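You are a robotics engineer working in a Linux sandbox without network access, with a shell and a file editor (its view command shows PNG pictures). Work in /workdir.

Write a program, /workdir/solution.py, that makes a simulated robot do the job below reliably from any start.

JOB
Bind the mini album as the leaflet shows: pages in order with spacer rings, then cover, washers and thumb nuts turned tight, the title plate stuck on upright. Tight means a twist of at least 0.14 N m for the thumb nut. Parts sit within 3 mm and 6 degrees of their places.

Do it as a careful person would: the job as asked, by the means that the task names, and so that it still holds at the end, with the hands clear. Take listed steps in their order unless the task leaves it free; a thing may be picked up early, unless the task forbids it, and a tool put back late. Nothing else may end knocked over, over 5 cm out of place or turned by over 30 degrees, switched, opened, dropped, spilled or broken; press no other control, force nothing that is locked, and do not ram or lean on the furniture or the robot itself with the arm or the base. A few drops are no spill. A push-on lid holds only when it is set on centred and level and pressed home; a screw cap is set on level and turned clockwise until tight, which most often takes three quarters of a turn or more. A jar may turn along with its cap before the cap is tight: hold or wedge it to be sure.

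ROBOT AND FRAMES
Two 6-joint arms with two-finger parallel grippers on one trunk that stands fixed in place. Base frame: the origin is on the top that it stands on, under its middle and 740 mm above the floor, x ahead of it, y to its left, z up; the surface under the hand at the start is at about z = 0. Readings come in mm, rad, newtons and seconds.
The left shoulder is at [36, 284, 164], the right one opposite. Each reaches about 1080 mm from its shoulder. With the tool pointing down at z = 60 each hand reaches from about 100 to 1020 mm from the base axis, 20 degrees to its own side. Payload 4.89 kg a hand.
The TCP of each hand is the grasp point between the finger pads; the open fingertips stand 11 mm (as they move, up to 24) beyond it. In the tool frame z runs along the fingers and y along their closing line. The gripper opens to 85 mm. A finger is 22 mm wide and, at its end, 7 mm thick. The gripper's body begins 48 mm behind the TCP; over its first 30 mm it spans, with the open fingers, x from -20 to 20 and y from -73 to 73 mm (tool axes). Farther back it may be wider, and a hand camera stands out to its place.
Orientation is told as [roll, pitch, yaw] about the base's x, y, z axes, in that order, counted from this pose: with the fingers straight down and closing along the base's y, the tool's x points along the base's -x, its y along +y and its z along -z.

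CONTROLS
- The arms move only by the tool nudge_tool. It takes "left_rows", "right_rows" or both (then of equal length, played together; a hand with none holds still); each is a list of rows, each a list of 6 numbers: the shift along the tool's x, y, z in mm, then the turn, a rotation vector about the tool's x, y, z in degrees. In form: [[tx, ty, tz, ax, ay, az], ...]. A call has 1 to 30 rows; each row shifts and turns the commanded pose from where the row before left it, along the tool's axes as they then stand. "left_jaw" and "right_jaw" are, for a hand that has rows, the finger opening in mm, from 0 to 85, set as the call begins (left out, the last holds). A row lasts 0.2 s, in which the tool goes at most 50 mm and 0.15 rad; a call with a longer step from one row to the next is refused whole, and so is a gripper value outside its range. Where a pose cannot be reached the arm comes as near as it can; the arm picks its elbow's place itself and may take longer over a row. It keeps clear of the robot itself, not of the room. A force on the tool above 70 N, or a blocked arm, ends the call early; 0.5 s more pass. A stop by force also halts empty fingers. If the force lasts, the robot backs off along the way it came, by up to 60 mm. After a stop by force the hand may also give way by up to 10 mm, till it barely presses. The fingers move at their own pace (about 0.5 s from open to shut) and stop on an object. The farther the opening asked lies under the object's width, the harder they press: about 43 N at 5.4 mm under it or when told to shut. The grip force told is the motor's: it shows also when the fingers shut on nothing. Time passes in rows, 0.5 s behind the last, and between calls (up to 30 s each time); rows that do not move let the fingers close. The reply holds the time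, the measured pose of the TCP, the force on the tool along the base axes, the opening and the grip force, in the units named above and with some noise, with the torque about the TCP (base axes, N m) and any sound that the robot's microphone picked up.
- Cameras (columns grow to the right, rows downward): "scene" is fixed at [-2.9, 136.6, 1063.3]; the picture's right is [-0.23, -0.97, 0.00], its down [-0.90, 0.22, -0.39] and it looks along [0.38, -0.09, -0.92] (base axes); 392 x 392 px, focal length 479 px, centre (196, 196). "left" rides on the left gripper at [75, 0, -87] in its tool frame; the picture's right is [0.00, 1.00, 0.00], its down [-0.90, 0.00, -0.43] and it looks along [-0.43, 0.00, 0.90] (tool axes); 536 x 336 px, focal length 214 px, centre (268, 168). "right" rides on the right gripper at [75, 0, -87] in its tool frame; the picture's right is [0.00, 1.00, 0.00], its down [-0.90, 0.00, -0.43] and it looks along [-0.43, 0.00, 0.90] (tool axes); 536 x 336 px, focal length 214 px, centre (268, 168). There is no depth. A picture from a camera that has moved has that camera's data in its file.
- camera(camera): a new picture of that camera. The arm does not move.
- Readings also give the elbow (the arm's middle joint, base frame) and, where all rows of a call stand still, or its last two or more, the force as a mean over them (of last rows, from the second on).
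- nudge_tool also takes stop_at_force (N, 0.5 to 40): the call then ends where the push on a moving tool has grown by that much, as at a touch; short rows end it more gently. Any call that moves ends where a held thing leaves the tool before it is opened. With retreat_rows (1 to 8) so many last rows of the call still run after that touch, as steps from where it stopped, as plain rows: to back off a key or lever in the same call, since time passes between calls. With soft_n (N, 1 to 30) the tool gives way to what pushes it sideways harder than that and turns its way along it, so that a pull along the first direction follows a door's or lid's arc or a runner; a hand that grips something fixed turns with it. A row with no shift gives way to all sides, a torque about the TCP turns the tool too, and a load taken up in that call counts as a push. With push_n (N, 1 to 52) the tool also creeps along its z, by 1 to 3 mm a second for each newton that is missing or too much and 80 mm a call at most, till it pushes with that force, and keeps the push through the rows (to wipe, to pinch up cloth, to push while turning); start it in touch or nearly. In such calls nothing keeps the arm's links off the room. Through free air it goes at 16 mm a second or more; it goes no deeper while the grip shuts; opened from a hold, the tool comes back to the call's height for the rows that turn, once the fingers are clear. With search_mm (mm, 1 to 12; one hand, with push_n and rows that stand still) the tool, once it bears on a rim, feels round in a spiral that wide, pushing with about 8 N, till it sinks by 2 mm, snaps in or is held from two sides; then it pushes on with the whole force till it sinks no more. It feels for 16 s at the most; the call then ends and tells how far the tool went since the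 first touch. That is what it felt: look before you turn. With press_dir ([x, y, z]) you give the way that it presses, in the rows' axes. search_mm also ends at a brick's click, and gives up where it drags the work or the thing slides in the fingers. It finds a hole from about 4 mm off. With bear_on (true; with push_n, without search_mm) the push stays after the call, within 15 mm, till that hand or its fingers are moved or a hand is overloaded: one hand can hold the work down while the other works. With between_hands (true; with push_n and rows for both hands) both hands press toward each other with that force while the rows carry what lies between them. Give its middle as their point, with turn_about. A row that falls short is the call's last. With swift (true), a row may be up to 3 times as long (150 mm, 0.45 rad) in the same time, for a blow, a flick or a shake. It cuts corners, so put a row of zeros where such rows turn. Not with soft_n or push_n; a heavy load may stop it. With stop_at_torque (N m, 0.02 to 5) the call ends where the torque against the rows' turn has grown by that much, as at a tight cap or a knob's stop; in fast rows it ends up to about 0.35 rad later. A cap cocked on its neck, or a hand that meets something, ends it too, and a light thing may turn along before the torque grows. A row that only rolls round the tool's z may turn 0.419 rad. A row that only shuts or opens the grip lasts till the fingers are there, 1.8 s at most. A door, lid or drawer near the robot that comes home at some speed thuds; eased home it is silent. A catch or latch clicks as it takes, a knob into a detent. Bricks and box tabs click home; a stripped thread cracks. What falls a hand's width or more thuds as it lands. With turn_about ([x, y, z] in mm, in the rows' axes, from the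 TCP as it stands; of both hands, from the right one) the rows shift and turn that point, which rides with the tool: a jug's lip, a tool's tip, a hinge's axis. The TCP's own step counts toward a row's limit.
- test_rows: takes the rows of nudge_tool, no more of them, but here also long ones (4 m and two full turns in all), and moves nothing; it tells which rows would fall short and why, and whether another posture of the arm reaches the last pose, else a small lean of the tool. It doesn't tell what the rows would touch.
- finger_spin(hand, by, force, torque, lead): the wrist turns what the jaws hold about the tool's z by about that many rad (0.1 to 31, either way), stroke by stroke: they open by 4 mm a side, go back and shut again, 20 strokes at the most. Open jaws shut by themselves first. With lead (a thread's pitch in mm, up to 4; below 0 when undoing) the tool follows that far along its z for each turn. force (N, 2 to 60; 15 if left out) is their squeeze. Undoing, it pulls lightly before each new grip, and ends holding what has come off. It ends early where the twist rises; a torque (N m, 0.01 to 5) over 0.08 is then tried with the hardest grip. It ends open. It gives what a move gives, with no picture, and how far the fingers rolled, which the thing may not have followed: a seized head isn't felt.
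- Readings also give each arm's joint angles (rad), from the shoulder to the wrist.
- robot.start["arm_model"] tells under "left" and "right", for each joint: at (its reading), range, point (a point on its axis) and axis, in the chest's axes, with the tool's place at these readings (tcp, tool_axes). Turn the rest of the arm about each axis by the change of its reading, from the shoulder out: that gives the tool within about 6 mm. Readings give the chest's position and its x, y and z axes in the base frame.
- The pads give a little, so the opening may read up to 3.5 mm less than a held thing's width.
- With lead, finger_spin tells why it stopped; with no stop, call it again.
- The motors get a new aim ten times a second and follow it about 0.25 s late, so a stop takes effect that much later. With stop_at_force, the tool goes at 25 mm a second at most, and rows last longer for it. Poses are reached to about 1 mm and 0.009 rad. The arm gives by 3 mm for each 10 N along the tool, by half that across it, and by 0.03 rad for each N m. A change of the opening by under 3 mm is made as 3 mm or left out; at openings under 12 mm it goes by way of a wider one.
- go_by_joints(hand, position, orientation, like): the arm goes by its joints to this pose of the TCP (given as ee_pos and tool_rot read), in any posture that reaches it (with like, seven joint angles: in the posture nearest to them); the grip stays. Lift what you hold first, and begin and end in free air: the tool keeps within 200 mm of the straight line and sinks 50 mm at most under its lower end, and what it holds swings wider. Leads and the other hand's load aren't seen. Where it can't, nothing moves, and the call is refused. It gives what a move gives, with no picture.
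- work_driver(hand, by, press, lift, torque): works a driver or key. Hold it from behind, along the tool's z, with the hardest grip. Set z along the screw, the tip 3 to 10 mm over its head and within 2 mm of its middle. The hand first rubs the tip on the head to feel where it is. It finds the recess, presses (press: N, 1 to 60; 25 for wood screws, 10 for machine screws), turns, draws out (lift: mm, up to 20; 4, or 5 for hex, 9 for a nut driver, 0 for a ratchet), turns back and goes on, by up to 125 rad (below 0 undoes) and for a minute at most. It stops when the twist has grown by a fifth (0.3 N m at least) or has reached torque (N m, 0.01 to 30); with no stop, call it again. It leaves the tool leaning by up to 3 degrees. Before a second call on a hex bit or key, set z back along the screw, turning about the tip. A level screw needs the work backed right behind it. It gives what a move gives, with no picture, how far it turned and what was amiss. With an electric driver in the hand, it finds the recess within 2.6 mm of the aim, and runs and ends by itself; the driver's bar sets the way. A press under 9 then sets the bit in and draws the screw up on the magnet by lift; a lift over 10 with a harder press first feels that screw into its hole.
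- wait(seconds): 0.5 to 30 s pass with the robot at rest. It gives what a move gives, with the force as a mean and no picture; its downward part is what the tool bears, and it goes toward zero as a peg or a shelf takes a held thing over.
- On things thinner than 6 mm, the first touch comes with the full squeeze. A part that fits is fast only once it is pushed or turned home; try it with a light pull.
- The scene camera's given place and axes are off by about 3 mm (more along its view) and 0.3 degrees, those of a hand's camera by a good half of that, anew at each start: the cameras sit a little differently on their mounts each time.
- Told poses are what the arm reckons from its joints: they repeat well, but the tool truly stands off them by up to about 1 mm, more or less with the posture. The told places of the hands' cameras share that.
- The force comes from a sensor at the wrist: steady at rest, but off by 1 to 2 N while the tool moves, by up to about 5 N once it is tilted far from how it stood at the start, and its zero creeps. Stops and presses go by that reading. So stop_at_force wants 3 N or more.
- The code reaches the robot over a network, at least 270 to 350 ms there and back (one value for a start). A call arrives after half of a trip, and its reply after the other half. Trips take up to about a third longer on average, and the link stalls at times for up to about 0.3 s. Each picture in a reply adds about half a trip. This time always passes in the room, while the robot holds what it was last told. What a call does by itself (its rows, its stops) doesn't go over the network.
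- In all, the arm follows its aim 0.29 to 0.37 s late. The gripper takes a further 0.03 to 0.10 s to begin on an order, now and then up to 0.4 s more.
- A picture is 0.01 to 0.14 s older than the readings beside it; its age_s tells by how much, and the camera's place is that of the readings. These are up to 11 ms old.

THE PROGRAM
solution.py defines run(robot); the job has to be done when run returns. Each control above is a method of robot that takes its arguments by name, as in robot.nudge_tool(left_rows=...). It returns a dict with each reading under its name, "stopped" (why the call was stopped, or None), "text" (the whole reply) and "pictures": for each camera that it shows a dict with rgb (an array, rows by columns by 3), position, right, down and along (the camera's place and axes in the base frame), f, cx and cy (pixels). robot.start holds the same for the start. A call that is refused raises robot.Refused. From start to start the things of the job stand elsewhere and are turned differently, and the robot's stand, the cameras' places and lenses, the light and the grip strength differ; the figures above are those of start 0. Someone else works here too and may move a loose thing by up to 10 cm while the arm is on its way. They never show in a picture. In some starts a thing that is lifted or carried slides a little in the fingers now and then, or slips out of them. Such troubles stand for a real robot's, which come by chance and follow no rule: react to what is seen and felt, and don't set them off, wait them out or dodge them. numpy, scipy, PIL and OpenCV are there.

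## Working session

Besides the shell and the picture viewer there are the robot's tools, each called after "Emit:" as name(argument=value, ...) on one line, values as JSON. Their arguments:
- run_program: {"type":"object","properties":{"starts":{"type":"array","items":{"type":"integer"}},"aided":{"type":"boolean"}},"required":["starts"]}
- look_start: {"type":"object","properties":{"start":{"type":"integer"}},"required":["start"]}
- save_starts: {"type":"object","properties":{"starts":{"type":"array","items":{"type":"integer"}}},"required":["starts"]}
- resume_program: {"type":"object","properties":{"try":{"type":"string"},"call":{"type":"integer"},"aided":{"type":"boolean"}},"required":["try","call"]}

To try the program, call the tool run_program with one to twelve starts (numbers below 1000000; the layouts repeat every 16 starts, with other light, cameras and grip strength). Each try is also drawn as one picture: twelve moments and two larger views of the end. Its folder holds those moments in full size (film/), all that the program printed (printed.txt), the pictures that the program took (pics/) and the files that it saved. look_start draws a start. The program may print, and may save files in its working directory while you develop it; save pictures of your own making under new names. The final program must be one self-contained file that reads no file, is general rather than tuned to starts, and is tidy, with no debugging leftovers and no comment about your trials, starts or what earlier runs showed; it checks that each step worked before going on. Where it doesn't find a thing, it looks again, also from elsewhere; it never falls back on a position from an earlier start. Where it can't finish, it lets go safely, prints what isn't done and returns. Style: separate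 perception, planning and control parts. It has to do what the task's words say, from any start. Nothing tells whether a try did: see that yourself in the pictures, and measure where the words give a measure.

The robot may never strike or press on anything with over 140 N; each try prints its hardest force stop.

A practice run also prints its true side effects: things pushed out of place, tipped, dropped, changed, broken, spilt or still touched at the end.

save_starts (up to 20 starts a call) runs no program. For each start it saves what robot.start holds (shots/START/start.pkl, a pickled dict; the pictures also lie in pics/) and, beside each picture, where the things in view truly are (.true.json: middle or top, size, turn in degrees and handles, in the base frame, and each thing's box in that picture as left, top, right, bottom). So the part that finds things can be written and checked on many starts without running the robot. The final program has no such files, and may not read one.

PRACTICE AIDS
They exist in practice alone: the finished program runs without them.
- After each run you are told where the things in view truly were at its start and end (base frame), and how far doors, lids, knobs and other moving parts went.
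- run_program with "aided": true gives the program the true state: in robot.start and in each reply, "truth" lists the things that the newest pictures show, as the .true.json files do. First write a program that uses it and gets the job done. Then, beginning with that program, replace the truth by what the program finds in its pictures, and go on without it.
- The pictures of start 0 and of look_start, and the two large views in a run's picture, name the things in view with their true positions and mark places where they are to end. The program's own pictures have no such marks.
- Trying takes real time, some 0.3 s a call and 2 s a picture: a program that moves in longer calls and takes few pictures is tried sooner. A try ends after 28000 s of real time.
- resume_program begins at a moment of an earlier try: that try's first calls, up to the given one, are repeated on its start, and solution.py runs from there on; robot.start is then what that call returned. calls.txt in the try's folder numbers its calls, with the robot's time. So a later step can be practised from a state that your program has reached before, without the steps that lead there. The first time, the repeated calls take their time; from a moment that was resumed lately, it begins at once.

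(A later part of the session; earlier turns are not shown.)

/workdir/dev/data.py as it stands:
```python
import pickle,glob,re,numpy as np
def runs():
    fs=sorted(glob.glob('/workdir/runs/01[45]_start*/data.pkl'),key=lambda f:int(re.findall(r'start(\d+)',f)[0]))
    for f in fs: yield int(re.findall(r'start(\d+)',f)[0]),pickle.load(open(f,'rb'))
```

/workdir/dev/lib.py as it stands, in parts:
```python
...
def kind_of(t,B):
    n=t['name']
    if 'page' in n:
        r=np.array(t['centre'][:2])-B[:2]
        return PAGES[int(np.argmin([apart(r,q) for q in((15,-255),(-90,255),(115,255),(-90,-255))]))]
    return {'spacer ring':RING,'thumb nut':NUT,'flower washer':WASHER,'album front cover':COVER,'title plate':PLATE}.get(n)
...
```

```bash
cd /workdir; cat dev/exp2.py; ls runs; for d in runs/01[0-3]*; do echo == $d; cut -c1-260 $d/log.txt | tail -22; done
```

```text
def tip(w): return float(np.interp(w,[0,16,24,40,57,70,85],[24.1,24.5,24.1,22.6,19.8,16.3,11]))
HEX=[(0,0)]+[(r*np.cos(a),r*np.sin(a)) for r,n,o in((1,6,0),(1.75,6,30),(2,6,0)) for a in np.radians(o+360/n*np.arange(n))]
def down(a,z,step,f=3):
    o=a.go([a.p[0],a.p[1],z],step=step,stop_at_force=f)
    if o['stopped']: a.p[2]=o[a.side+'_ee_pos'][2]
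    return bool(o['stopped'])
def pick(a,xy,yaw,w,ztip,pre=14):
    R=rdeg(0,0,yaw)
    a.go([a.p[0],a.p[1],125]);a.go([*xy,125],R,jaw=min(85,w+pre))
    a.go([*xy,ztip+tip(w)+22],still=1);a.shot(f'pre{N[0]}')
    a.go([*xy,ztip+tip(w)]);a.go(a.p);a.go(a.p,jaw=max(0,w-8),still=3);rep('grip',a,a.last);a.shot(f'grip{N[0]}')
    g=meas(a)[0]
    a.go([*xy,125]);return g
N=[0]
def thread(a,xy,drop,zseat):
    # drop: TCP z minus part bottom z
    N[0]+=1
    a.go([*xy,72+drop+16],still=1);o=a.shot(f'hover{N[0]}')
    xy=np.array(xy,float)
    for level,sp in((72,1.3),(63,0.55)):
        for k,d in enumerate(HEX):
            a.go([a.p[0],a.p[1],level+drop+2]);a.go([*(xy+np.array(d)*sp),level+drop+2])
            if not down(a,level+drop-3.5,0.6): break
            rep(f'  blocked {level} {k}',a,a.last)
        else: LOG('FAILED');return
        rep(f'  passed {level} {k}',a,a.last);xy=xy+np.array(d)*sp
        if zseat>=63: return
    s=down(a,zseat+drop+3,3,5);s2=down(a,zseat+drop-2,0.7,3);rep(f'  seat {s} {s2} want {zseat+drop:.1f}',a,a.last)
def release(a,w,name):
    a.go(a.p,jaw=w+8,still=2);a.go([a.p[0],a.p[1],125]);o=a.shot(f'after{N[0]}');LOG('   now',name,[ (t['centre'],t['yaw'],t['tilt']) for t in o['truth'] if name in t['name'] and abs(t['centre'][0]-380)<30 and abs(t['centre'][1]-85)<60])

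def trial(L,R,xy,drop,mode):
    L.go([*xy,72+drop+3],R);L.go([*xy,72+drop+2],R)
    if down(L,72+drop-3.5,0.6): rep('TIP',L,L.last);L.go([L.p[0],L.p[1],72+drop+3],R);return
    L.go([L.p[0],L.p[1],63+drop+2],R)
    if not down(L,63+drop-3.5,0.6): rep('direct',L,L.last)
    else:
        rep('step',L,L.last)
        if mode=='search':
            o=L.r.nudge_tool(left_rows=[[0]*6]*2,push_n=4,search_mm=2);rep('  search',L,o);sync(L)
        else:
            for k in range(2):
                t=np.arange(31);rad=np.minimum(t/30*(1.0+0.5*k),(30-t)/2);P=np.c_[rad*np.cos(t*0.8),rad*np.sin(t*0.8)]
                rows=[[*map(float,d),0,0,0,0] for d in np.diff(P,axis=0)]
                o=L.r.nudge_tool(left_rows=rows,push_n=2.5);rep('  wiggle',L,o);sync(L)
                if L.p[2]<63+drop-3:break
    L.go([L.p[0],L.p[1],72+drop+3],step=10)
def run(robot):
    L=Arm(robot,'left');Rr=Arm(robot,'right')
    posts=[np.array([389.6,127.2]),np.array([389.6,43.6])];mid=(posts[0]+posts[1])/2
    rng=np.random.default_rng(1)
    g=pick(L,(265-6.3,340),90,23,20.5);L.go([364,85,125])
    for k in range(10): trial(L,rdeg(0,0,90+rng.normal()*0.3),mid+[-25,0]+rng.normal(size=2)*0.4,g[2]-16,['search','wiggle'][k%2])
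    L.go([L.p[0],L.p[1],125]);L.go([g[0],g[1],125]);L.go(g+[0,0,0.5]);L.go(L.p,jaw=40,still=2)
    r=(388,233,8);g=pick(L,r[:2],0,16,r[2]+2)
    for k in range(12): trial(L,rdeg(0,0,0),posts[0]+[0.4,0]+rng.normal(size=2)*0.4,g[2]-8,['search','wiggle'][k%2])
002_start0
003_start0
004_start0
005_start0
006_start0
007_start0
008_start0
009_start0
010_start0
011_start0
012_start0
012_start13
012_start4
013_start0
013_start1
013_start13
013_start4
014_start13
014_start2
015_start1
015_start10
015_start11
015_start12
015_start14
015_start15
015_start18
015_start3
015_start5
015_start6
015_start7
015_start9
== runs/010_start0
left_torque: [0.02, 0.03, 0.0]
left_gripper_width: 31.1
left_grip_force: 0.0
left_joint angles: [0.419, 0.049, 0.0, 2.225, 2.278, 1.574, -2.721]
left_elbow: [75.9, 405.2, 589.0]
right_ee_pos: [429.0, -299.5, 300.6]
right_tool_rot: [-0.004, 0.0, 0.004]
right_ft_force: [-0.3, 0.5, -0.6]
right_mean force: [-0.3, 0.6, -0.49]
right_torque: [-0.07, -0.02, -0.01]
right_gripper_width: 31.5
right_grip_force: 0.1
right_joint angles: [-0.035, -0.302, 0.0, 1.943, 1.639, 1.574, -0.038]
right_elbow: [-65.9, -409.0, 570.0]
chest position: [0.0, 0.1, 163.8]
chest axes: [[1.0, 0.0, 0.0], [0.0, 1.0, 0.0], [0.0, 0.0, 1.0]]
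fingers rolled: 6.283
strokes: 3
spin [389.4, 127.5, 90.3] [-0.007, -0.005, -3.136] F [0.1, 0.3, 0.4] T [-0.04, 0.01, -0.01] w 31.1 0.1 t 686.7 ['fingers rolled: 18.85', 'strokes: 7']
    s1 []
spin [389.9, 126.8, 88.9] [0.003, 0.019, -0.513] F [0.2, 0.6, 0.0] T [-0.08, 0.03, -0.01] w 30.1 0.0 t 752.8 ['fingers rolled: 13.404', 'strokes: 7', 'stopped: the twist at the wrist rose to the torque asked for']
    s2 []
== runs/011_start0
turn [389.4, 127.0, 89.8] [0.01, 0.005, -1.042] F [2.7, 1.9, 0.6] T [-0.01, -0.07, 0.19] w 20.3 42.6 t 783.3 []
turn [389.7, 127.1, 89.7] [0.007, 0.007, -1.132] F [0.9, 0.1, 0.4] T [-0.06, -0.01, 0.22] w 20.3 42.5 t 784.9 []
turn [389.5, 127.0, 89.9] [0.01, 0.005, -1.218] F [2.6, -0.6, 1.0] T [-0.01, -0.03, 0.29] w 20.3 43.0 t 786.4 []
turn [389.7, 127.1, 89.9] [0.005, 0.011, -1.305] F [1.3, 0.4, 0.3] T [0.04, 0.0, 0.22] w 20.3 42.5 t 787.9 []
turn [389.7, 127.2, 89.8] [0.003, 0.012, -1.396] F [0.8, 0.3, 0.3] T [0.04, 0.03, 0.22] w 20.6 42.9 t 789.5 []
turn [389.3, 126.7, 90.1] [0.009, 0.011, -1.48] F [3.0, -1.0, 0.9] T [0.03, -0.06, 0.16] w 20.6 42.9 t 791.1 []
turn [389.7, 127.1, 90.0] [0.0, 0.007, -1.574] F [0.9, 0.3, 0.2] T [-0.04, 0.0, 0.12] w 20.6 42.6 t 792.6 []
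turn [389.8, 127.1, 89.9] [0.0, 0.007, -1.658] F [0.8, 0.2, -0.1] T [0.03, 0.0, 0.05] w 20.6 42.5 t 794.1 []
turn [389.4, 127.0, 90.0] [0.002, 0.009, -1.748] F [0.4, 0.6, 0.5] T [-0.01, 0.1, 0.0] w 20.3 42.8 t 795.7 []
    nutdone [([390.0, 127.0, 68.0], 137.0, 0), ([347.0, 235.0, 14.0], -70.0, 0)]
grip [370.2, 339.8, 41.8] [0.002, -0.004, 1.571] F [0.2, 0.2, 0.4] T [-0.02, 0.02, -0.01] w 16.1 9.8 t 813.9 ['heard: crack']
    plate [([369.0, 340.0, 103.0], -91.0, 0)]
    plate1 [([361.0, 86.0, 71.0], -91.0, 0)]
touch [361.8, 85.5, 84.1] [0.002, -0.004, 1.571] F [0.7, 0.2, 1.0] T [-0.03, 0.08, 0.0] w 15.7 9.2 t 825.1 ["stopped in row 19 (left hand): the force on the tool changed by as much as was asked; the commanded pose now lies on the row's line, as far along as th
press [362.3, 84.5, 81.9] [-0.009, 0.002, 1.573] F [-0.2, 1.3, 13.9] T [0.04, -0.01, 0.02] w 15.7 18.9 t 829.0 []
RESYNC [362.3  84.5  85.9] [ 0.   0.  -3.5] [-0.     0.002 -0.   ] []
pull [362.3, 84.5, 82.4] [-0.007, 0.002, 1.573] F [1.6, 0.8, 5.8] T [-0.03, -0.04, 0.01] w 15.7 18.3 t 830.1 []
pull [361.1, 84.9, 83.0] [-0.003, 0.002, 1.573] F [1.2, 0.3, 1.9] T [-0.07, 0.02, -0.01] w 15.0 19.0 t 831.3 []
    pull [([370.0, 85.0, 17.0], -90.0, 0), ([369.0, 85.0, 28.0], -90.0, 0), ([370.0, 84.0, 39.0], -90.0, 0), ([369.0, 85.0, 50.0], -90.0, 1), ([370.0, 85.0, 57.0], -90.0, 0), ([370.0, 85.0, 40.0], -90.0, 0), ([355.0, 85.0, 8.0], -90.0, 0), ([621.0, 77.0, 133.0
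RESYNC [362.06  84.58  82.12] [-0.4  0.6  0.8] [0.004 0.008 0.   ] ['stopped in row 1 (left hand): the held thing left the tool; the commanded pose is now the measured one']
left go [362.1  84.6  82.1] -> [361.7, 85.2, 82.9] [0.002, -0.002, 1.573] F [0.3, 0.3, 2.5] w 14.0 0.0 stopped in row 1 (left hand): the held thing left the tool; the commanded pose is now the measured one [] t 833.1
    plate2 [([362.0, 85.0, 62.0], -90.0, 0)]
== runs/012_start0
start 1798211002.0839162
    side [([370.0, 340.0, 19.0], -90.0, 0)]
    pre [([370.0, 340.0, 19.0], -90.0, 0)]
grip 22.5 [369.5, 340.4, 42.0] [0.0, 0.0, 1.567] F [0.2, 0.1, 0.8] T [-0.01, 0.04, 0.01] w 23.1 0.1 t 16.3 []
grip 22 [369.6, 340.4, 42.0] [0.0, 0.0, 1.567] F [0.1, 0.1, 0.6] T [-0.03, -0.03, 0.01] w 22.0 0.5 t 19.9 []
grip 21.5 [369.6, 340.4, 42.0] [0.0, 0.0, 1.567] F [-0.2, 0.1, 0.6] T [-0.01, -0.04, 0.0] w 21.7 1.3 t 23.4 []
grip 21 [369.6, 340.4, 42.0] [0.0, 0.0, 1.567] F [0.1, 0.1, 0.6] T [-0.01, 0.03, -0.01] w 21.7 0.3 t 27.1 []
grip 20.5 [369.6, 340.4, 42.0] [0.0, 0.0, 1.567] F [0.1, 0.0, 0.5] T [0.01, 0.02, 0.0] w 21.7 2.9 t 30.8 []
RESYNC [369.61208496 340.37800977  41.98488172] [-0.  0.  0.] [ 0. -0. -0.] ['heard: crack', 'stopped in row 4 (left hand): the held thing left the tool; the commanded pose is now the measured one']
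left go [369.6 340.4  42. ] -> [369.6, 340.4, 42.0] [0.0, 0.0, 1.567] F [0.0, 0.0, 0.5] w 20.3 0.0 stopped in row 4 (left hand): the held thing left the tool; the commanded pose is now the measured one [] t 34.2
grip 20 [369.6, 340.4, 42.0] [0.0, 0.0, 1.567] F [0.0, 0.0, 0.5] T [0.01, 0.01, 0.0] w 20.3 0.0 t 34.2 ['heard: crack', 'stopped in row 4 (left hand): the held thing left the tool; the commanded pose is now the measured one']
    post [([370.0, 340.0, 19.0], -89.0, 0)]
end 1798211017.51656
== runs/012_start13
start 1798211002.3264158
    pre [([370.0, 240.0, 19.0], -90.0, 0)]
grip 22.5 [369.5, 240.2, 42.1] [0.0, 0.0, 1.569] F [0.1, -0.1, 0.0] T [0.0, 0.02, 0.02] w 23.0 0.0 t 10.5 []
grip 22 [369.5, 240.2, 42.0] [0.0, 0.0, 1.569] F [0.3, 0.1, 0.2] T [-0.03, 0.05, 0.0] w 21.8 0.1 t 14.2 []
grip 21.5 [369.5, 240.1, 42.0] [0.0, 0.0, 1.569] F [0.5, -0.2, -0.1] T [0.01, 0.06, -0.01] w 21.4 1.1 t 17.7 []
grip 21 [369.5, 240.1, 41.9] [0.0, 0.0, 1.569] F [0.2, 0.0, 0.1] T [-0.02, 0.03, -0.01] w 21.4 0.6 t 21.7 []
grip 20.5 [369.5, 240.1, 41.9] [0.0, 0.0, 1.569] F [0.4, -0.3, 0.1] T [0.04, 0.06, 0.0] w 21.4 2.4 t 25.3 []
grip 20 [369.5, 240.1, 41.9] [0.0, 0.0, 1.569] F [0.3, -0.3, 0.3] T [0.03, 0.04, -0.01] w 21.1 3.8 t 29.0 []
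grip 19.5 [369.5, 240.1, 42.0] [0.0, 0.0, 1.569] F [0.1, -0.3, 0.3] T [0.03, 0.02, 0.0] w 21.1 6.4 t 32.5 []
grip 19 [369.5, 240.1, 42.0] [0.0, 0.0, 1.569] F [0.4, -0.4, 0.8] T [0.03, 0.05, 0.0] w 20.7 7.1 t 36.3 []
grip 18 [369.6, 240.1, 42.1] [0.0, 0.0, 1.569] F [0.2, 0.0, 0.4] T [0.0, 0.02, 0.0] w 20.7 7.1 t 39.9 []
grip 17 [369.6, 240.1, 42.2] [0.0, 0.0, 1.569] F [0.2, -0.1, 0.3] T [0.0, 0.03, 0.0] w 19.5 7.9 t 43.7 []
grip 16 [369.6, 240.1, 42.3] [0.0, 0.0, 1.569] F [0.1, -0.3, 0.2] T [0.03, 0.01, 0.0] w 18.7 10.3 t 47.4 []
grip 15 [369.6, 240.1, 42.3] [0.0, 0.0, 1.569] F [0.0, 0.2, 0.1] T [-0.05, 0.01, 0.0] w 17.9 11.5 t 51.2 ['heard: crack']
    post [([369.0, 240.0, 19.0], -90.0, 0)]
end 1798211028.3929012
== runs/012_start4
start 1798211002.3562808
    pre [([370.0, 240.0, 19.0], -90.0, 0)]
grip 22.5 [369.8, 239.5, 41.4] [0.0, -0.002, 1.567] F [0.5, 0.6, 0.6] T [-0.09, 0.07, 0.0] w 23.2 0.1 t 10.3 []
grip 22 [369.8, 239.5, 41.4] [0.0, -0.002, 1.567] F [0.5, 0.6, 0.7] T [-0.09, 0.07, 0.01] w 22.0 0.0 t 13.8 []
grip 21.5 [369.8, 239.5, 41.4] [0.0, -0.002, 1.567] F [0.3, 0.8, 0.4] T [-0.11, 0.04, 0.01] w 21.5 1.3 t 17.5 []
grip 21 [369.8, 239.5, 41.4] [0.0, -0.002, 1.567] F [0.4, 0.4, 0.6] T [-0.07, 0.06, 0.01] w 21.5 0.4 t 21.2 []
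grip 20.5 [369.8, 239.5, 41.3] [0.0, -0.002, 1.567] F [0.4, 0.5, 0.6] T [-0.08, 0.05, 0.01] w 21.5 2.6 t 24.9 []
RESYNC [369.81099512 239.52748779  41.36941066] [-0. -0.  0.] [ 0. -0. -0.] ['stopped in row 4 (left hand): the held thing left the tool; the commanded pose is now the measured one']
left go [369.8 239.5  41.4] -> [369.8, 239.5, 41.4] [0.0, -0.002, 1.567] F [0.2, 0.8, 0.6] w 20.5 1.7 stopped in row 4 (left hand): the held thing left the tool; the commanded pose is now the measured one [] t 28.6
grip 20 [369.8, 239.5, 41.4] [0.0, -0.002, 1.567] F [0.2, 0.8, 0.6] T [-0.12, 0.03, 0.01] w 20.5 1.7 t 28.6 ['stopped in row 4 (left hand): the held thing left the tool; the commanded pose is now the measured one']
grip 19.5 [369.8, 239.5, 41.3] [0.0, -0.002, 1.567] F [0.4, 0.8, 0.6] T [-0.11, 0.05, 0.01] w 20.5 2.6 t 32.3 []
grip 19 [369.8, 239.5, 41.3] [0.0, -0.002, 1.567] F [0.4, 0.5, 0.6] T [-0.09, 0.07, 0.01] w 20.5 4.0 t 36.0 []
grip 18 [369.8, 239.5, 41.3] [0.0, -0.002, 1.567] F [0.5, 0.6, 0.5] T [-0.1, 0.07, 0.01] w 20.0 6.6 t 39.7 []
grip 17 [369.8, 239.5, 41.4] [0.0, -0.002, 1.567] F [0.3, 0.6, 0.5] T [-0.1, 0.05, 0.01] w 20.0 12.3 t 43.4 []
grip 16 [369.8, 239.5, 41.4] [0.0, -0.002, 1.567] F [0.4, 0.5, 0.5] T [-0.08, 0.05, 0.0] w 18.5 13.0 t 47.1 []
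grip 15 [369.9, 239.5, 41.5] [0.0, -0.002, 1.567] F [0.6, 0.2, 0.3] T [-0.04, 0.08, 0.01] w 17.5 15.4 t 50.8 ['heard: crack']
    post [([370.0, 240.0, 19.0], -90.0, 0)]
end 1798211029.4006896
== runs/013_start0
mode 17.5 90 22
0.5 (21.7, 1.9, False, [-0.1, 0.1, 0.4]) (21.7, 1.4, False, [0.2, 0.0, -0.3]) [([370.0, 340.0, 24.0], -90.0, 0)]
1 (21.7, 0.8, False, [0.3, 0.1, 0.6]) (21.7, 1.0, False, [0.2, -0.2, 0.1]) [([370.0, 340.0, 25.0], -90.0, 0)]
1 (21.7, 2.5, False, [-0.2, 0.1, 0.8]) (21.7, 2.4, False, [-0.4, -0.2, 0.0]) [([370.0, 341.0, 25.0], -90.0, 0)]
1.5 (21.3, 3.4, False, [0.2, -0.1, 0.9]) (21.3, 3.7, False, [0.2, -0.2, -0.2]) [([370.0, 340.0, 25.0], -90.0, 1)]
1.5 (21.3, 4.2, False, [0.2, 0.2, 3.0]) (21.3, 3.4, False, [0.2, -0.3, 0.1]) [([370.0, 341.0, 25.0], -90.0, 0)]
RESYNC [370.  340.   41.7] [0.3 0.1 0. ] [0. 0. 0.] ['heard: crack', 'stopped in row 5 (left hand): the held thing left the tool; the commanded pose is now the measured one']
left go [370.  340.   41.7] -> [370.3, 340.1, 41.7] [-0.002, -0.003, 1.573] F [-0.1, 0.0, 0.4] w 19.6 0.1 stopped in row 5 (left hand): the held thing left the tool; the commanded pose is now the measured one [] t 46.7
2 (19.6, 0.1, True, [-0.1, 0.0, 0.4]) (19.6, 0.0, False, [0.2, -0.1, 0.0]) [([370.0, 341.0, 19.0], -90.0, 0)]
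== runs/013_start1
mode 12 0 54
0.5 (53.6, 0.6, False, [-0.1, -0.2, -0.1]) (53.6, 0.2, False, [-0.3, 0.0, -0.3]) [([370.0, 340.0, 25.0], -90.0, 0)]
1 (53.6, 0.2, False, [0.2, 0.0, 0.2]) (53.6, 0.2, False, [-0.1, -0.2, -0.5]) [([370.0, 340.0, 25.0], -90.0, 0)]
1 (53.6, 0.3, False, [-0.1, 0.1, -0.1]) (53.6, 0.3, False, [-0.4, 0.1, -0.6]) [([370.0, 340.0, 26.0], -90.0, 0)]
1.5 (53.1, 1.2, False, [0.2, -0.1, 0.5]) (53.1, 1.5, False, [0.3, 0.1, -0.6]) [([369.0, 340.0, 25.0], -90.0, 0)]
1.5 (53.1, 1.4, False, [0.0, 0.0, 0.3]) (53.1, 0.5, False, [-0.1, -0.1, -0.3]) [([370.0, 340.0, 25.0], -90.0, 0)]
2 (52.8, 2.3, False, [-0.2, 0.0, 0.5]) (52.8, 2.1, False, [-0.2, -0.3, -0.3]) [([370.0, 340.0, 25.0], -90.0, 0)]
2 (52.0, 6.1, False, [-0.2, 0.1, 0.7]) (52.0, 6.4, False, [-0.2, 0.0, -0.4]) [([369.0, 340.0, 25.0], -90.0, 0)]
2 (52.5, 5.1, False, [-0.1, 0.1, 1.4]) (52.5, 6.0, False, [-0.3, 0.1, -0.3]) [([369.0, 340.0, 25.0], -90.0, 0)]
2.5 (52.8, 3.2, False, [-0.2, 0.1, 1.2]) (52.8, 3.1, False, [0.0, 0.1, -0.3]) [([369.0, 340.0, 25.0], -90.0, 0)]
2.5 (52.8, 3.7, False, [0.1, 0.1, 0.8]) (52.8, 3.7, False, [0.1, 0.0, -0.2]) [([370.0, 340.0, 25.0], -90.0, 0)]
3 (52.5, 3.7, False, [-0.1, 0.1, 1.0]) (52.5, 3.9, False, [0.1, -0.1, -0.5]) [([370.0, 340.0, 25.0], -90.0, 0)]
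3 (52.5, 4.4, False, [0.2, -0.4, 0.8]) (52.5, 4.1, False, [-0.2, 0.0, -0.5]) [([369.0, 341.0, 25.0], -90.0, 0)]
4 (52.0, 6.9, False, [0.0, 0.0, 0.8]) (52.0, 6.8, False, [0.0, -0.1, -0.4]) [([369.0, 341.0, 25.0], -90.0, 0)]
RESYNC [370.         340.          38.29411765] [-0.5 -0.6 -0.2] [-0. -0. -0.] ['stopped in row 3 (left hand): the held thing left the tool; the commanded pose is now the measured one']
left go [370.  340.   38.3] -> [369.5, 339.4, 38.1] [-0.002, -0.002, 0.0] F [0.2, 0.1, -0.9] w 50.4 1.6 stopped in row 3 (left hand): the held thing left the tool; the commanded pose is now the measured one [] t 114.1
4 (51.5, 8.3, False, [-0.8, -0.2, 4.1]) (50.4, 1.6, False, [0.2, 0.1, -0.9]) [([369.0, 340.0, 19.0], -90.0, 1)]
5 (50.4, 3.8, False, [-2.2, -3.9, 2.3]) (49.9, 2.9, False, [0.2, -0.5, -0.6]) [([369.0, 341.0, 24.0], -89.0, 1)]
6 (49.6, 5.4, False, [0.1, 0.2, 1.2]) (49.6, 5.1, False, [0.1, -0.5, -0.3]) [([369.0, 340.0, 24.0], -90.0, 0)]
7 (49.3, 6.9, False, [0.1, -0.6, 1.0]) (49.3, 6.8, False, [0.1, -0.1, -0.5]) [([369.0, 340.0, 25.0], -90.0, 0)]
== runs/013_start13
mode 17.5 0 54
0.5 (53.4, 0.9, False, [0.0, 0.0, 0.6]) (53.4, 0.6, False, [0.1, 0.2, -0.2]) [([370.0, 241.0, 25.0], -90.0, 0)]
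1 (53.4, 0.7, False, [0.4, 0.0, -0.1]) (53.4, 0.3, False, [0.5, -0.1, -0.6]) [([370.0, 240.0, 25.0], -90.0, 0)]
1 (53.4, 0.1, False, [0.2, 0.2, 0.3]) (53.4, 0.3, False, [0.2, 0.2, -0.2]) [([370.0, 240.0, 25.0], -90.0, 0)]
1.5 (53.0, 2.1, False, [0.0, -0.2, 0.7]) (53.0, 1.1, False, [0.3, -0.2, -0.4]) [([370.0, 240.0, 24.0], -90.0, 0)]
1.5 (53.4, 0.6, False, [1.0, -0.2, 0.1]) (53.4, 1.0, False, [0.2, -0.5, -0.5]) [([370.0, 240.0, 25.0], -90.0, 0)]
2 (53.0, 2.0, False, [0.2, -0.5, 0.3]) (53.0, 2.4, False, [0.1, -0.1, -0.3]) [([370.0, 240.0, 25.0], -90.0, 0)]
2 (52.6, 3.4, False, [-0.5, -0.3, 0.5]) (52.6, 3.0, False, [0.2, -0.3, -1.0]) [([370.0, 241.0, 25.0], -90.0, 0)]
RESYNC [370.         240.          37.79411765] [0.  0.3 0.1] [-0.  0. -0.] ['heard: crack', 'stopped in row 4 (left hand): the held thing left the tool; the commanded pose is now the measured one']
left go [370.  240.   37.8] -> [370.0, 240.3, 37.9] [-0.002, 0.0, -0.002] F [-0.1, -0.5, 0.2] w 52.6 0.0 stopped in row 4 (left hand): the held thing left the tool; the commanded pose is now the measured one [] t 63.5
2 (52.6, 0.0, True, [-0.1, -0.5, 0.2]) (52.6, 0.0, False, [0.3, 0.3, -0.2]) [([370.0, 241.0, 19.0], -90.0, 0)]
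== runs/013_start4
mode 12 90 22
0.5 (21.5, 1.8, False, [-0.1, 0.2, 0.6]) (21.5, 0.5, False, [-0.2, -0.2, 1.0]) [([370.0, 240.0, 25.0], -90.0, 0)]
1 (21.5, 0.9, False, [-0.5, -0.2, 0.1]) (21.5, 0.7, False, [0.4, -0.1, -0.2]) [([370.0, 240.0, 25.0], -90.0, 0)]
1 (21.5, 0.2, False, [-0.2, -0.3, 0.4]) (21.5, 0.5, False, [-0.4, 0.2, 0.3]) [([370.0, 240.0, 25.0], -90.0, 0)]
1.5 (21.2, 1.9, False, [-0.8, -0.1, 0.6]) (21.2, 2.8, False, [-0.3, 0.2, -0.2]) [([370.0, 240.0, 25.0], -90.0, 0)]
1.5 (21.2, 3.6, False, [-0.3, -0.3, 0.9]) (21.2, 3.0, False, [0.6, -0.3, -0.2]) [([370.0, 241.0, 25.0], -90.0, 0)]
2 (21.2, 3.9, False, [0.9, -0.3, 0.5]) (21.2, 3.6, False, [1.1, 0.8, 0.6]) [([370.0, 241.0, 25.0], -90.0, 0)]
2 (21.2, 4.4, False, [0.2, 0.2, -0.5]) (21.2, 4.1, False, [0.4, -0.2, 0.1]) [([370.0, 241.0, 25.0], -90.0, 0)]
2 (21.2, 4.4, False, [0.5, 1.2, 1.0]) (21.2, 4.0, False, [0.1, 0.1, -0.3]) [([370.0, 241.0, 25.0], -90.0, 0)]
RESYNC [370.  240.   36.2] [ 0.3 -0.1  0.2] [0. 0. 0.] ['heard: crack', 'stopped in row 5 (left hand): the held thing left the tool; the commanded pose is now the measured one']
left go [370.  240.   36.2] -> [370.3, 239.9, 36.4] [0.002, -0.002, 1.569] F [0.5, -0.3, 0.5] w 20.0 0.1 stopped in row 5 (left hand): the held thing left the tool; the commanded pose is now the measured one [] t 70.7
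2.5 (20.0, 0.1, True, [0.5, -0.3, 0.5]) (20.0, 0.0, False, [0.3, -0.1, -0.2]) [([370.0, 241.0, 19.0], -90.0, 0)]
```

```bash
cd /workdir; python - <<'E'
import json,glob
for s in (0,1,5):
    seen=set()
    for f in glob.glob(f'shots/{s}/pics/*.true.json'):
        j=json.load(open(f))
        T=j if isinstance(j,list) else j.get('things',j)
        for t in T:
            if t['name'] not in seen and not any(k in t['name'] for k in('ring','nut','page','washer')):
                seen.add(t['name']);print(s,{k:v for k,v in t.items() if k!='box'})
E
cat runs/013*/printed.txt | tail -5; ls runs/013*
```

```text
0 {'name': 'album front cover', 'centre': [471.0, -170.0, 18.0], 'size': [124.0, 57.0, 4.0], 'yaw': -90.0, 'tilt': 0, 'foot_top_z': [16.0, 20.0]}
0 {'name': 'title plate', 'centre': [370.0, 340.0, 19.0], 'size': [54.0, 22.0, 6.0], 'yaw': -90.0, 'tilt': 0, 'foot_top_z': [16.0, 22.0]}
1 {'name': 'album front cover', 'centre': [471.0, -170.0, 18.0], 'size': [124.0, 57.0, 4.0], 'yaw': -90.0, 'tilt': 0, 'foot_top_z': [16.0, 20.0]}
1 {'name': 'title plate', 'centre': [370.0, 340.0, 19.0], 'size': [54.0, 22.0, 6.0], 'yaw': -90.0, 'tilt': 0, 'foot_top_z': [16.0, 22.0]}
5 {'name': 'album front cover', 'centre': [421.0, -170.0, 18.0], 'size': [124.0, 57.0, 4.0], 'yaw': -90.0, 'tilt': 0, 'foot_top_z': [16.0, 20.0]}
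5 {'name': 'title plate', 'centre': [320.0, 340.0, 19.0], 'size': [54.0, 22.0, 6.0], 'yaw': -90.0, 'tilt': 0, 'foot_top_z': [16.0, 22.0]}
runs/013_start0:
calls.txt
film
film.png
log.txt
pics
printed.txt
solution.py
up0.pkl
up1.pkl
up2.pkl
up3.pkl
up4.pkl
up5.pkl

runs/013_start1:
calls.txt
film
film.png
log.txt
pics
printed.txt
solution.py
up0.pkl
up1.pkl
up10.pkl
up11.pkl
up12.pkl
up13.pkl
up14.pkl
up15.pkl
up16.pkl
up2.pkl
up3.pkl
up4.pkl
up5.pkl
up6.pkl
up7.pkl
up8.pkl
up9.pkl

runs/013_start13:
calls.txt
film
film.png
log.txt
pics
printed.txt
solution.py
up0.pkl
up1.pkl
up2.pkl
up3.pkl
up4.pkl
up5.pkl
up6.pkl
up7.pkl

runs/013_start4:
calls.txt
film
film.png
log.txt
pics
printed.txt
solution.py
up0.pkl
up1.pkl
up2.pkl
up3.pkl
up4.pkl
up5.pkl
up6.pkl
up7.pkl
up8.pkl
```

```bash
cd /workdir; grep -E '^(turn|spin|grip|  on|    )' runs/011_start0/log.txt | cut -c1-150 | head -24; tail -32 runs/011_start0/solution.py; grep -E 'seat|blocked|step|wiggle|  on' runs/009_start0/log.txt | cut -c1-130 | head -50
```

```text
spin [389.8, 127.6, 91.1] [0.002, 0.0, -3.135] F [0.1, -0.1, 0.4] T [0.02, 0.01, -0.01] w 31.1 0.0 t 659.6 ['fingers rolled: 18.85', 'strokes: 7']
spin [389.2, 126.5, 90.7] [-0.002, 0.0, -3.131] F [0.4, 0.3, 0.6] T [-0.03, 0.05, -0.01] w 31.1 0.1 t 719.8 ['fingers rolled: 15.708', 'strokes: 6']
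spin [388.9, 127.1, 89.5] [0.008, 0.005, -0.531] F [0.1, 0.0, 0.4] T [0.0, 0.01, -0.01] w 30.1 0.0 t 753.6 ['fingers rolled: 3.979', 'strokes: 4', 'st
grip [388.9, 127.1, 89.5] [0.008, 0.003, -0.531] F [0.0, 0.2, 0.4] T [-0.03, -0.03, 0.02] w 20.3 43.1 t 755.5 []
turn [388.9, 127.1, 89.5] [0.009, 0.004, -0.537] F [-0.4, 0.1, 0.6] T [0.01, 0.0, 0.03] w 20.3 43.1 t 757.1 []
turn [389.0, 127.1, 89.5] [0.009, 0.004, -0.545] F [0.6, -0.7, 0.3] T [0.05, 0.0, 0.07] w 20.3 42.8 t 758.6 []
turn [389.1, 127.0, 89.5] [0.009, 0.004, -0.551] F [0.8, -0.8, 0.2] T [0.0, -0.03, 0.08] w 20.3 42.7 t 760.2 []
turn [389.4, 127.0, 89.5] [0.009, 0.002, -0.562] F [0.8, -0.3, 1.0] T [0.02, 0.09, 0.11] w 20.3 42.3 t 761.7 []
turn [389.6, 126.8, 89.6] [0.009, 0.002, -0.567] F [0.8, -0.9, 0.1] T [0.06, -0.01, 0.07] w 20.3 43.0 t 763.2 []
turn [389.2, 126.9, 89.9] [0.011, -0.002, -0.576] F [2.0, -0.5, 0.7] T [-0.03, -0.1, 0.14] w 20.3 42.2 t 764.8 []
turn [389.4, 127.0, 89.7] [0.009, 0.005, -0.587] F [0.4, -0.1, 1.5] T [0.04, 0.08, 0.11] w 20.3 42.8 t 766.3 []
turn [389.5, 126.9, 89.7] [0.009, 0.005, -0.593] F [0.9, -0.3, 0.4] T [-0.03, -0.02, 0.07] w 20.3 42.9 t 767.8 []
turn [389.6, 127.0, 89.7] [0.007, 0.005, -0.63] F [0.8, 0.0, 0.2] T [0.04, 0.02, 0.12] w 20.3 43.6 t 769.4 []
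turn [389.7, 127.0, 89.6] [0.007, 0.005, -0.663] F [0.4, -0.1, 0.4] T [0.01, 0.02, 0.11] w 20.3 42.6 t 770.9 []
turn [389.7, 127.0, 89.6] [0.007, 0.004, -0.7] F [1.0, 0.0, 0.2] T [-0.01, 0.05, 0.11] w 20.3 42.7 t 772.5 []
turn [389.7, 127.1, 89.6] [0.005, 0.003, -0.731] F [0.6, -1.0, 0.3] T [0.05, -0.01, 0.11] w 20.3 42.7 t 774.0 []
turn [389.3, 127.2, 89.8] [0.008, 0.0, -0.77] F [2.6, -0.9, 0.8] T [0.01, -0.1, 0.15] w 20.3 42.7 t 775.6 []
turn [389.5, 127.2, 89.8] [0.007, 0.005, -0.801] F [0.6, -0.4, 0.2] T [-0.05, 0.01, 0.16] w 20.3 43.1 t 777.1 []
turn [389.6, 127.2, 89.7] [0.007, 0.005, -0.837] F [0.9, -0.3, 0.8] T [0.09, 0.08, 0.12] w 20.3 42.5 t 778.7 []
turn [389.7, 127.1, 89.7] [0.007, 0.007, -0.873] F [0.7, 0.5, 0.6] T [-0.02, 0.1, 0.18] w 20.3 42.6 t 780.2 []
turn [389.8, 127.2, 89.6] [0.005, 0.007, -0.956] F [0.7, -0.4, 0.2] T [-0.02, -0.01, 0.17] w 20.3 43.1 t 781.8 []
turn [389.4, 127.0, 89.8] [0.01, 0.005, -1.042] F [2.7, 1.9, 0.6] T [-0.01, -0.07, 0.19] w 20.3 42.6 t 783.3 []
turn [389.7, 127.1, 89.7] [0.007, 0.007, -1.132] F [0.9, 0.1, 0.4] T [-0.06, -0.01, 0.22] w 20.3 42.5 t 784.9 []
turn [389.5, 127.0, 89.9] [0.01, 0.005, -1.218] F [2.6, -0.6, 1.0] T [-0.01, -0.03, 0.29] w 20.3 43.0 t 786.4 []
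    if down(a,63+drop-3.5,0.6):
        rep('  step',a,a.last)
        for amp in (0.8,1.2,1.5):
            if a.p[2]<63+drop-2: break
            wiggle(a,amp)
    s=a.p[2]>zseat+drop+3 and down(a,zseat+drop+3,3,5);s2=down(a,zseat+drop-2,0.7,3);rep(f'  seat {s} {s2} want {zseat+drop:.1f}',a,a.last)
def release(a,w,name):
    a.go(a.p,jaw=w+8,still=2);a.go([a.p[0],a.p[1],125]);o=a.shot(f'after{N[0]}');LOG('   now',name,[ (t['centre'],t['yaw'],t['tilt']) for t in o['truth'] if name in t['name'] and abs(t['centre'][0]-380)<30 and abs(t['centre'][1]-85)<60])


def run(robot):
    L=Arm(robot,'left');Z=[[0]*6]
    def st(tag,n='nut'):
        o=L.shot(tag);LOG('   ',tag,[(t['centre'],t['yaw'],t['tilt']) for t in o['truth'] if n in t['name']])
    s=down(L,80,0.6,4);rep(f'touch {s}',L,L.last)
    for k in range(5):
        o=robot.finger_spin(hand='left',by=31,force=15,torque=0.2,lead=0.8);rep('spin',L,o)
        if o['stopped']: break
    sync(L);L.go(L.p,jaw=0,still=3);rep('grip',L,L.last)
    for k in range(26):
        o=robot.nudge_tool(left_rows=[[0,0,0,0,0,(0.5 if k<8 else 2 if k<16 else 5)]]+Z*2);rep('turn',L,o)
    sync(L);L.go(L.p,jaw=32,still=2);L.go(L.p+[0,0,30]);L.go([380,85,135],rdeg(0,0,0));st('nutdone')
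    N[0]=50
    g=pick(L,(370,340),90,22,17.5);st('plate','plate')
    drop=g[2]-16
    L.go([361.5,85,125]);L.go([361.5,85,59.5+drop+8],still=1);st('plate1','plate')
    down(L,59.5+drop-3,0.6,3);rep('touch',L,L.last)
    o=robot.nudge_tool(left_rows=Z*15,push_n=15);rep('press',L,o);sync(L)
    L.go(L.p+[0,0,4]);rep('pull',L,L.last)
    L.go(L.p+[0,0,2]);rep('pull',L,L.last);st('pull','album')
    L.go(L.p+[0,0,-2]);L.go(L.p,jaw=32,still=2);L.go(L.p+[0,0,40]);L.go([380,85,135],rdeg(0,0,0));st('plate2','plate')

  step [364.7, 85.4, 91.2] [0.002, 0.0, 1.569] F [0.0, -0.4, 1.5] T [0.04, 0.01, 0.0] w 24.1 42.0 t 26.4 ["stopped in row 8 (left 
  wiggle [364.2, 85.8, 88.7] [0.002, 0.0, 1.569] F [-0.1, -0.7, 0.9] T [0.04, -0.01, -0.01] w 24.1 41.9 t 31.3 []
  seat False True want 40.0 [364.4, 85.7, 39.9] [0.002, 0.0, 1.569] F [0.6, 0.0, 1.4] T [0.0, 0.09, -0.01] w 24.1 41.7 t 37.6 ["st
  seat False True want 41.5 [389.4, 127.2, 41.0] [0.002, -0.003, 0.0] F [0.4, 0.0, 0.9] T [0.01, 0.03, 0.0] w 15.7 30.2 t 71.7 ["s
  seat False True want 41.5 [390.4, 43.2, 39.5] [0.0, 0.0, 0.0] F [0.0, 0.0, 1.2] T [0.0, 0.0, 0.01] w 7.7 0.0 t 105.5 ["stopped i
  step [364.6, 85.5, 92.0] [0.002, -0.002, 1.573] F [-0.3, 0.7, 0.6] T [-0.11, -0.04, 0.04] w 24.1 41.9 t 138.6 ["stopped in row 6
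  wiggle [364.7, 85.7, 89.3] [0.003, -0.002, 1.571] F [-0.2, -0.2, 0.3] T [-0.12, -0.05, -0.01] w 24.1 42.6 t 143.6 []
  seat False True want 51.5 [364.1, 85.3, 51.5] [0.003, -0.002, 1.573] F [0.2, 0.8, 1.3] T [-0.11, 0.01, 0.02] w 24.1 41.8 t 149.7
  seat False True want 52.3 [390.1, 126.9, 51.3] [0.0, 0.0, 0.0] F [0.1, -0.2, 0.5] T [0.05, 0.02, 0.0] w 15.7 31.2 t 187.6 ["stop
  step [389.8, 44.0, 89.8] [0.002, 0.002, 0.0] F [0.0, -0.2, 1.2] T [0.04, -0.01, -0.01] w 16.1 42.9 t 213.8 ["stopped in row 8 (l
  wiggle [390.3, 43.9, 89.8] [0.002, 0.002, 0.0] F [-0.1, -0.5, 3.5] T [0.08, 0.01, 0.0] w 16.1 42.8 t 218.7 []
  wiggle [389.8, 44.1, 86.2] [0.002, 0.002, 0.0] F [0.4, -0.6, 0.4] T [0.07, 0.01, 0.0] w 16.1 43.0 t 223.7 []
  seat False False want 52.8 [390.1, 43.8, 50.9] [0.002, 0.002, 0.0] F [0.6, -0.3, 1.5] T [0.04, 0.02, 0.0] w 16.1 42.9 t 229.3 []
  seat False False want 62.6 [365.3, 85.3, 62.2] [-0.002, 0.0, 1.567] F [0.1, -0.4, 2.4] T [0.06, 0.02, 0.01] w 24.1 41.9 t 263.1 
  step [390.4, 126.7, 89.6] [-0.004, 0.002, 0.005] F [-0.1, 0.0, 1.7] T [-0.02, 0.01, 0.0] w 15.7 29.1 t 291.6 ["stopped in row 6 
  wiggle [390.8, 126.5, 86.8] [-0.004, 0.002, 0.005] F [0.0, -0.1, 0.3] T [0.02, 0.0, -0.01] w 15.7 29.5 t 296.5 []
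  seat False False want 63.8 [390.4, 126.4, 62.7] [-0.004, 0.0, 0.005] F [-0.4, 0.0, 2.5] T [0.05, -0.01, -0.01] w 15.7 29.0 t 301
  blocked 72 0 [389.4, 44.1, 97.5] [0.005, 0.0, -0.003] F [0.0, 0.0, 1.2] T [0.03, 0.04, 0.01] w 15.7 32.1 t 324.5 ["stopped in ro
  blocked 72 1 [390.6, 43.8, 97.0] [0.005, 0.0, -0.003] F [-0.4, -0.3, 0.6] T [0.02, -0.01, 0.0] w 15.7 31.4 t 329.6 ["stopped in 
  blocked 72 2 [390.3, 45.8, 97.2] [0.005, 0.0, -0.003] F [-0.2, -0.2, 1.0] T [0.07, 0.01, 0.01] w 15.7 32.6 t 334.7 ["stopped in 
  blocked 72 3 [389.1, 46.0, 97.5] [0.005, 0.0, -0.003] F [-0.1, -0.2, 1.0] T [0.05, 0.0, -0.01] w 15.7 31.9 t 339.8 ["stopped in 
  blocked 72 4 [388.4, 43.8, 97.5] [0.005, 0.0, -0.003] F [0.0, 0.1, 0.4] T [0.0, 0.02, -0.01] w 15.7 31.5 t 344.3 ["stopped in ro
  blocked 72 5 [388.9, 42.8, 97.4] [0.005, 0.0, -0.003] F [0.0, -0.4, 1.1] T [0.07, 0.02, 0.0] w 15.7 32.4 t 349.3 ["stopped in ro
  step [390.2, 43.6, 89.4] [0.005, 0.0, -0.003] F [-0.4, -0.6, 1.3] T [0.09, -0.03, -0.01] w 15.7 31.9 t 358.1 ["stopped in row 8 
  wiggle [390.2, 43.5, 89.2] [0.005, 0.0, -0.003] F [0.0, -0.6, 0.3] T [0.07, 0.03, -0.01] w 15.7 31.9 t 363.1 []
  wiggle [389.9, 43.6, 76.5] [0.003, 0.0, -0.003] F [0.8, -0.9, 1.0] T [0.08, 0.04, 0.0] w 15.7 32.4 t 368.1 []
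  seat False False want 63.4 [389.7, 43.5, 62.5] [0.005, 0.0, -0.003] F [0.3, -0.2, 0.6] T [0.05, 0.04, -0.01] w 15.7 32.0 t 372.4
  step [364.8, 84.9, 92.3] [0.002, 0.004, 1.569] F [-0.2, -0.2, 1.6] T [0.03, -0.03, 0.0] w 24.1 41.8 t 400.5 ["stopped in row 7 (
  wiggle [364.0, 85.0, 88.5] [0.002, 0.002, 1.569] F [0.1, 0.3, 0.5] T [0.03, 0.0, 0.0] w 24.1 42.4 t 405.4 []
  seat False False want 74.1 [364.1, 85.0, 73.6] [0.002, 0.004, 1.569] F [0.2, 0.1, 0.7] T [0.0, 0.04, 0.0] w 24.1 42.2 t 409.7 []
  seat False True want 74.1 [389.8, 127.0, 73.0] [0.0, -0.004, 0.002] F [-0.1, -0.3, 0.8] T [0.06, -0.02, 0.01] w 16.1 30.3 t 442.
  step [388.7, 43.6, 89.5] [0.0, 0.002, 0.002] F [0.2, -0.2, 1.6] T [0.06, 0.02, 0.0] w 16.1 31.0 t 470.6 ["stopped in row 9 (left
  wiggle [388.7, 43.4, 86.1] [0.0, 0.002, 0.002] F [0.6, -0.3, 0.6] T [0.01, 0.02, -0.01] w 16.1 31.2 t 475.5 []
  seat False False want 74.7 [388.6, 43.2, 73.3] [0.0, 0.002, 0.002] F [0.1, -0.1, 1.8] T [0.03, 0.02, 0.0] w 16.1 31.2 t 479.6 []
  seat False False want 73.0 [370.2, 85.2, 71.9] [-0.002, -0.002, 1.564] F [0.1, -0.1, 3.3] T [0.06, 0.0, 0.01] w 56.7 41.8 t 512.
  seat False False want 83.2 [389.0, 127.6, 82.5] [-0.003, 0.0, 0.005] F [-0.1, 0.0, 3.3] T [0.06, 0.07, 0.0] w 24.1 41.8 t 541.5 
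  step [389.9, 43.4, 86.8] [0.0, 0.0, -0.003] F [-0.4, -0.1, 1.6] T [0.04, -0.03, -0.01] w 24.1 41.9 t 567.2 ["stopped in row 9 (l
  wiggle [390.1, 43.6, 82.2] [-0.002, 0.0, -0.003] F [-0.3, -0.7, 2.8] T [-0.01, 0.0, -0.02] w 24.1 42.3 t 572.1 []
  seat False False want 83.6 [389.7, 43.8, 82.1] [0.0, -0.002, -0.003] F [1.1, -0.7, 3.0] T [0.05, -0.02, -0.03] w 24.1 42.2 t 573
  on [389.9, 127.3, 95.2] [0.0, 0.0, -0.003] F [0.1, -0.1, 0.4] T [0.03, 0.0, 0.0] w 20.3 42.3 t 594.6 []
```

```bash
cd /workdir; python - <<'E'
exec(open('dev/lib.py').read())
for s,d in runs():
    T={}
    for x in d['D']:
        for t in x['truth']:
            if not kind_of(t,d['B']): T[t['name']]=t
    if s in(1,2,5): 
        for t in T.values(): print(s,t['name'],np.array(t['centre'])-[*d['B'][:2],0],t['size'],t['yaw'],t['foot_top_z'])
E
ls runs/009_start0/*.pkl | wc -l; ls runs/009_start0/film
```

```text
63
00_0s.png
01_24s.png
02_52s.png
03_87s.png
04_112s.png
05_144s.png
06_182s.png
07_231s.png
08_288s.png
09_397s.png
10_492s.png
11_595s.png
```

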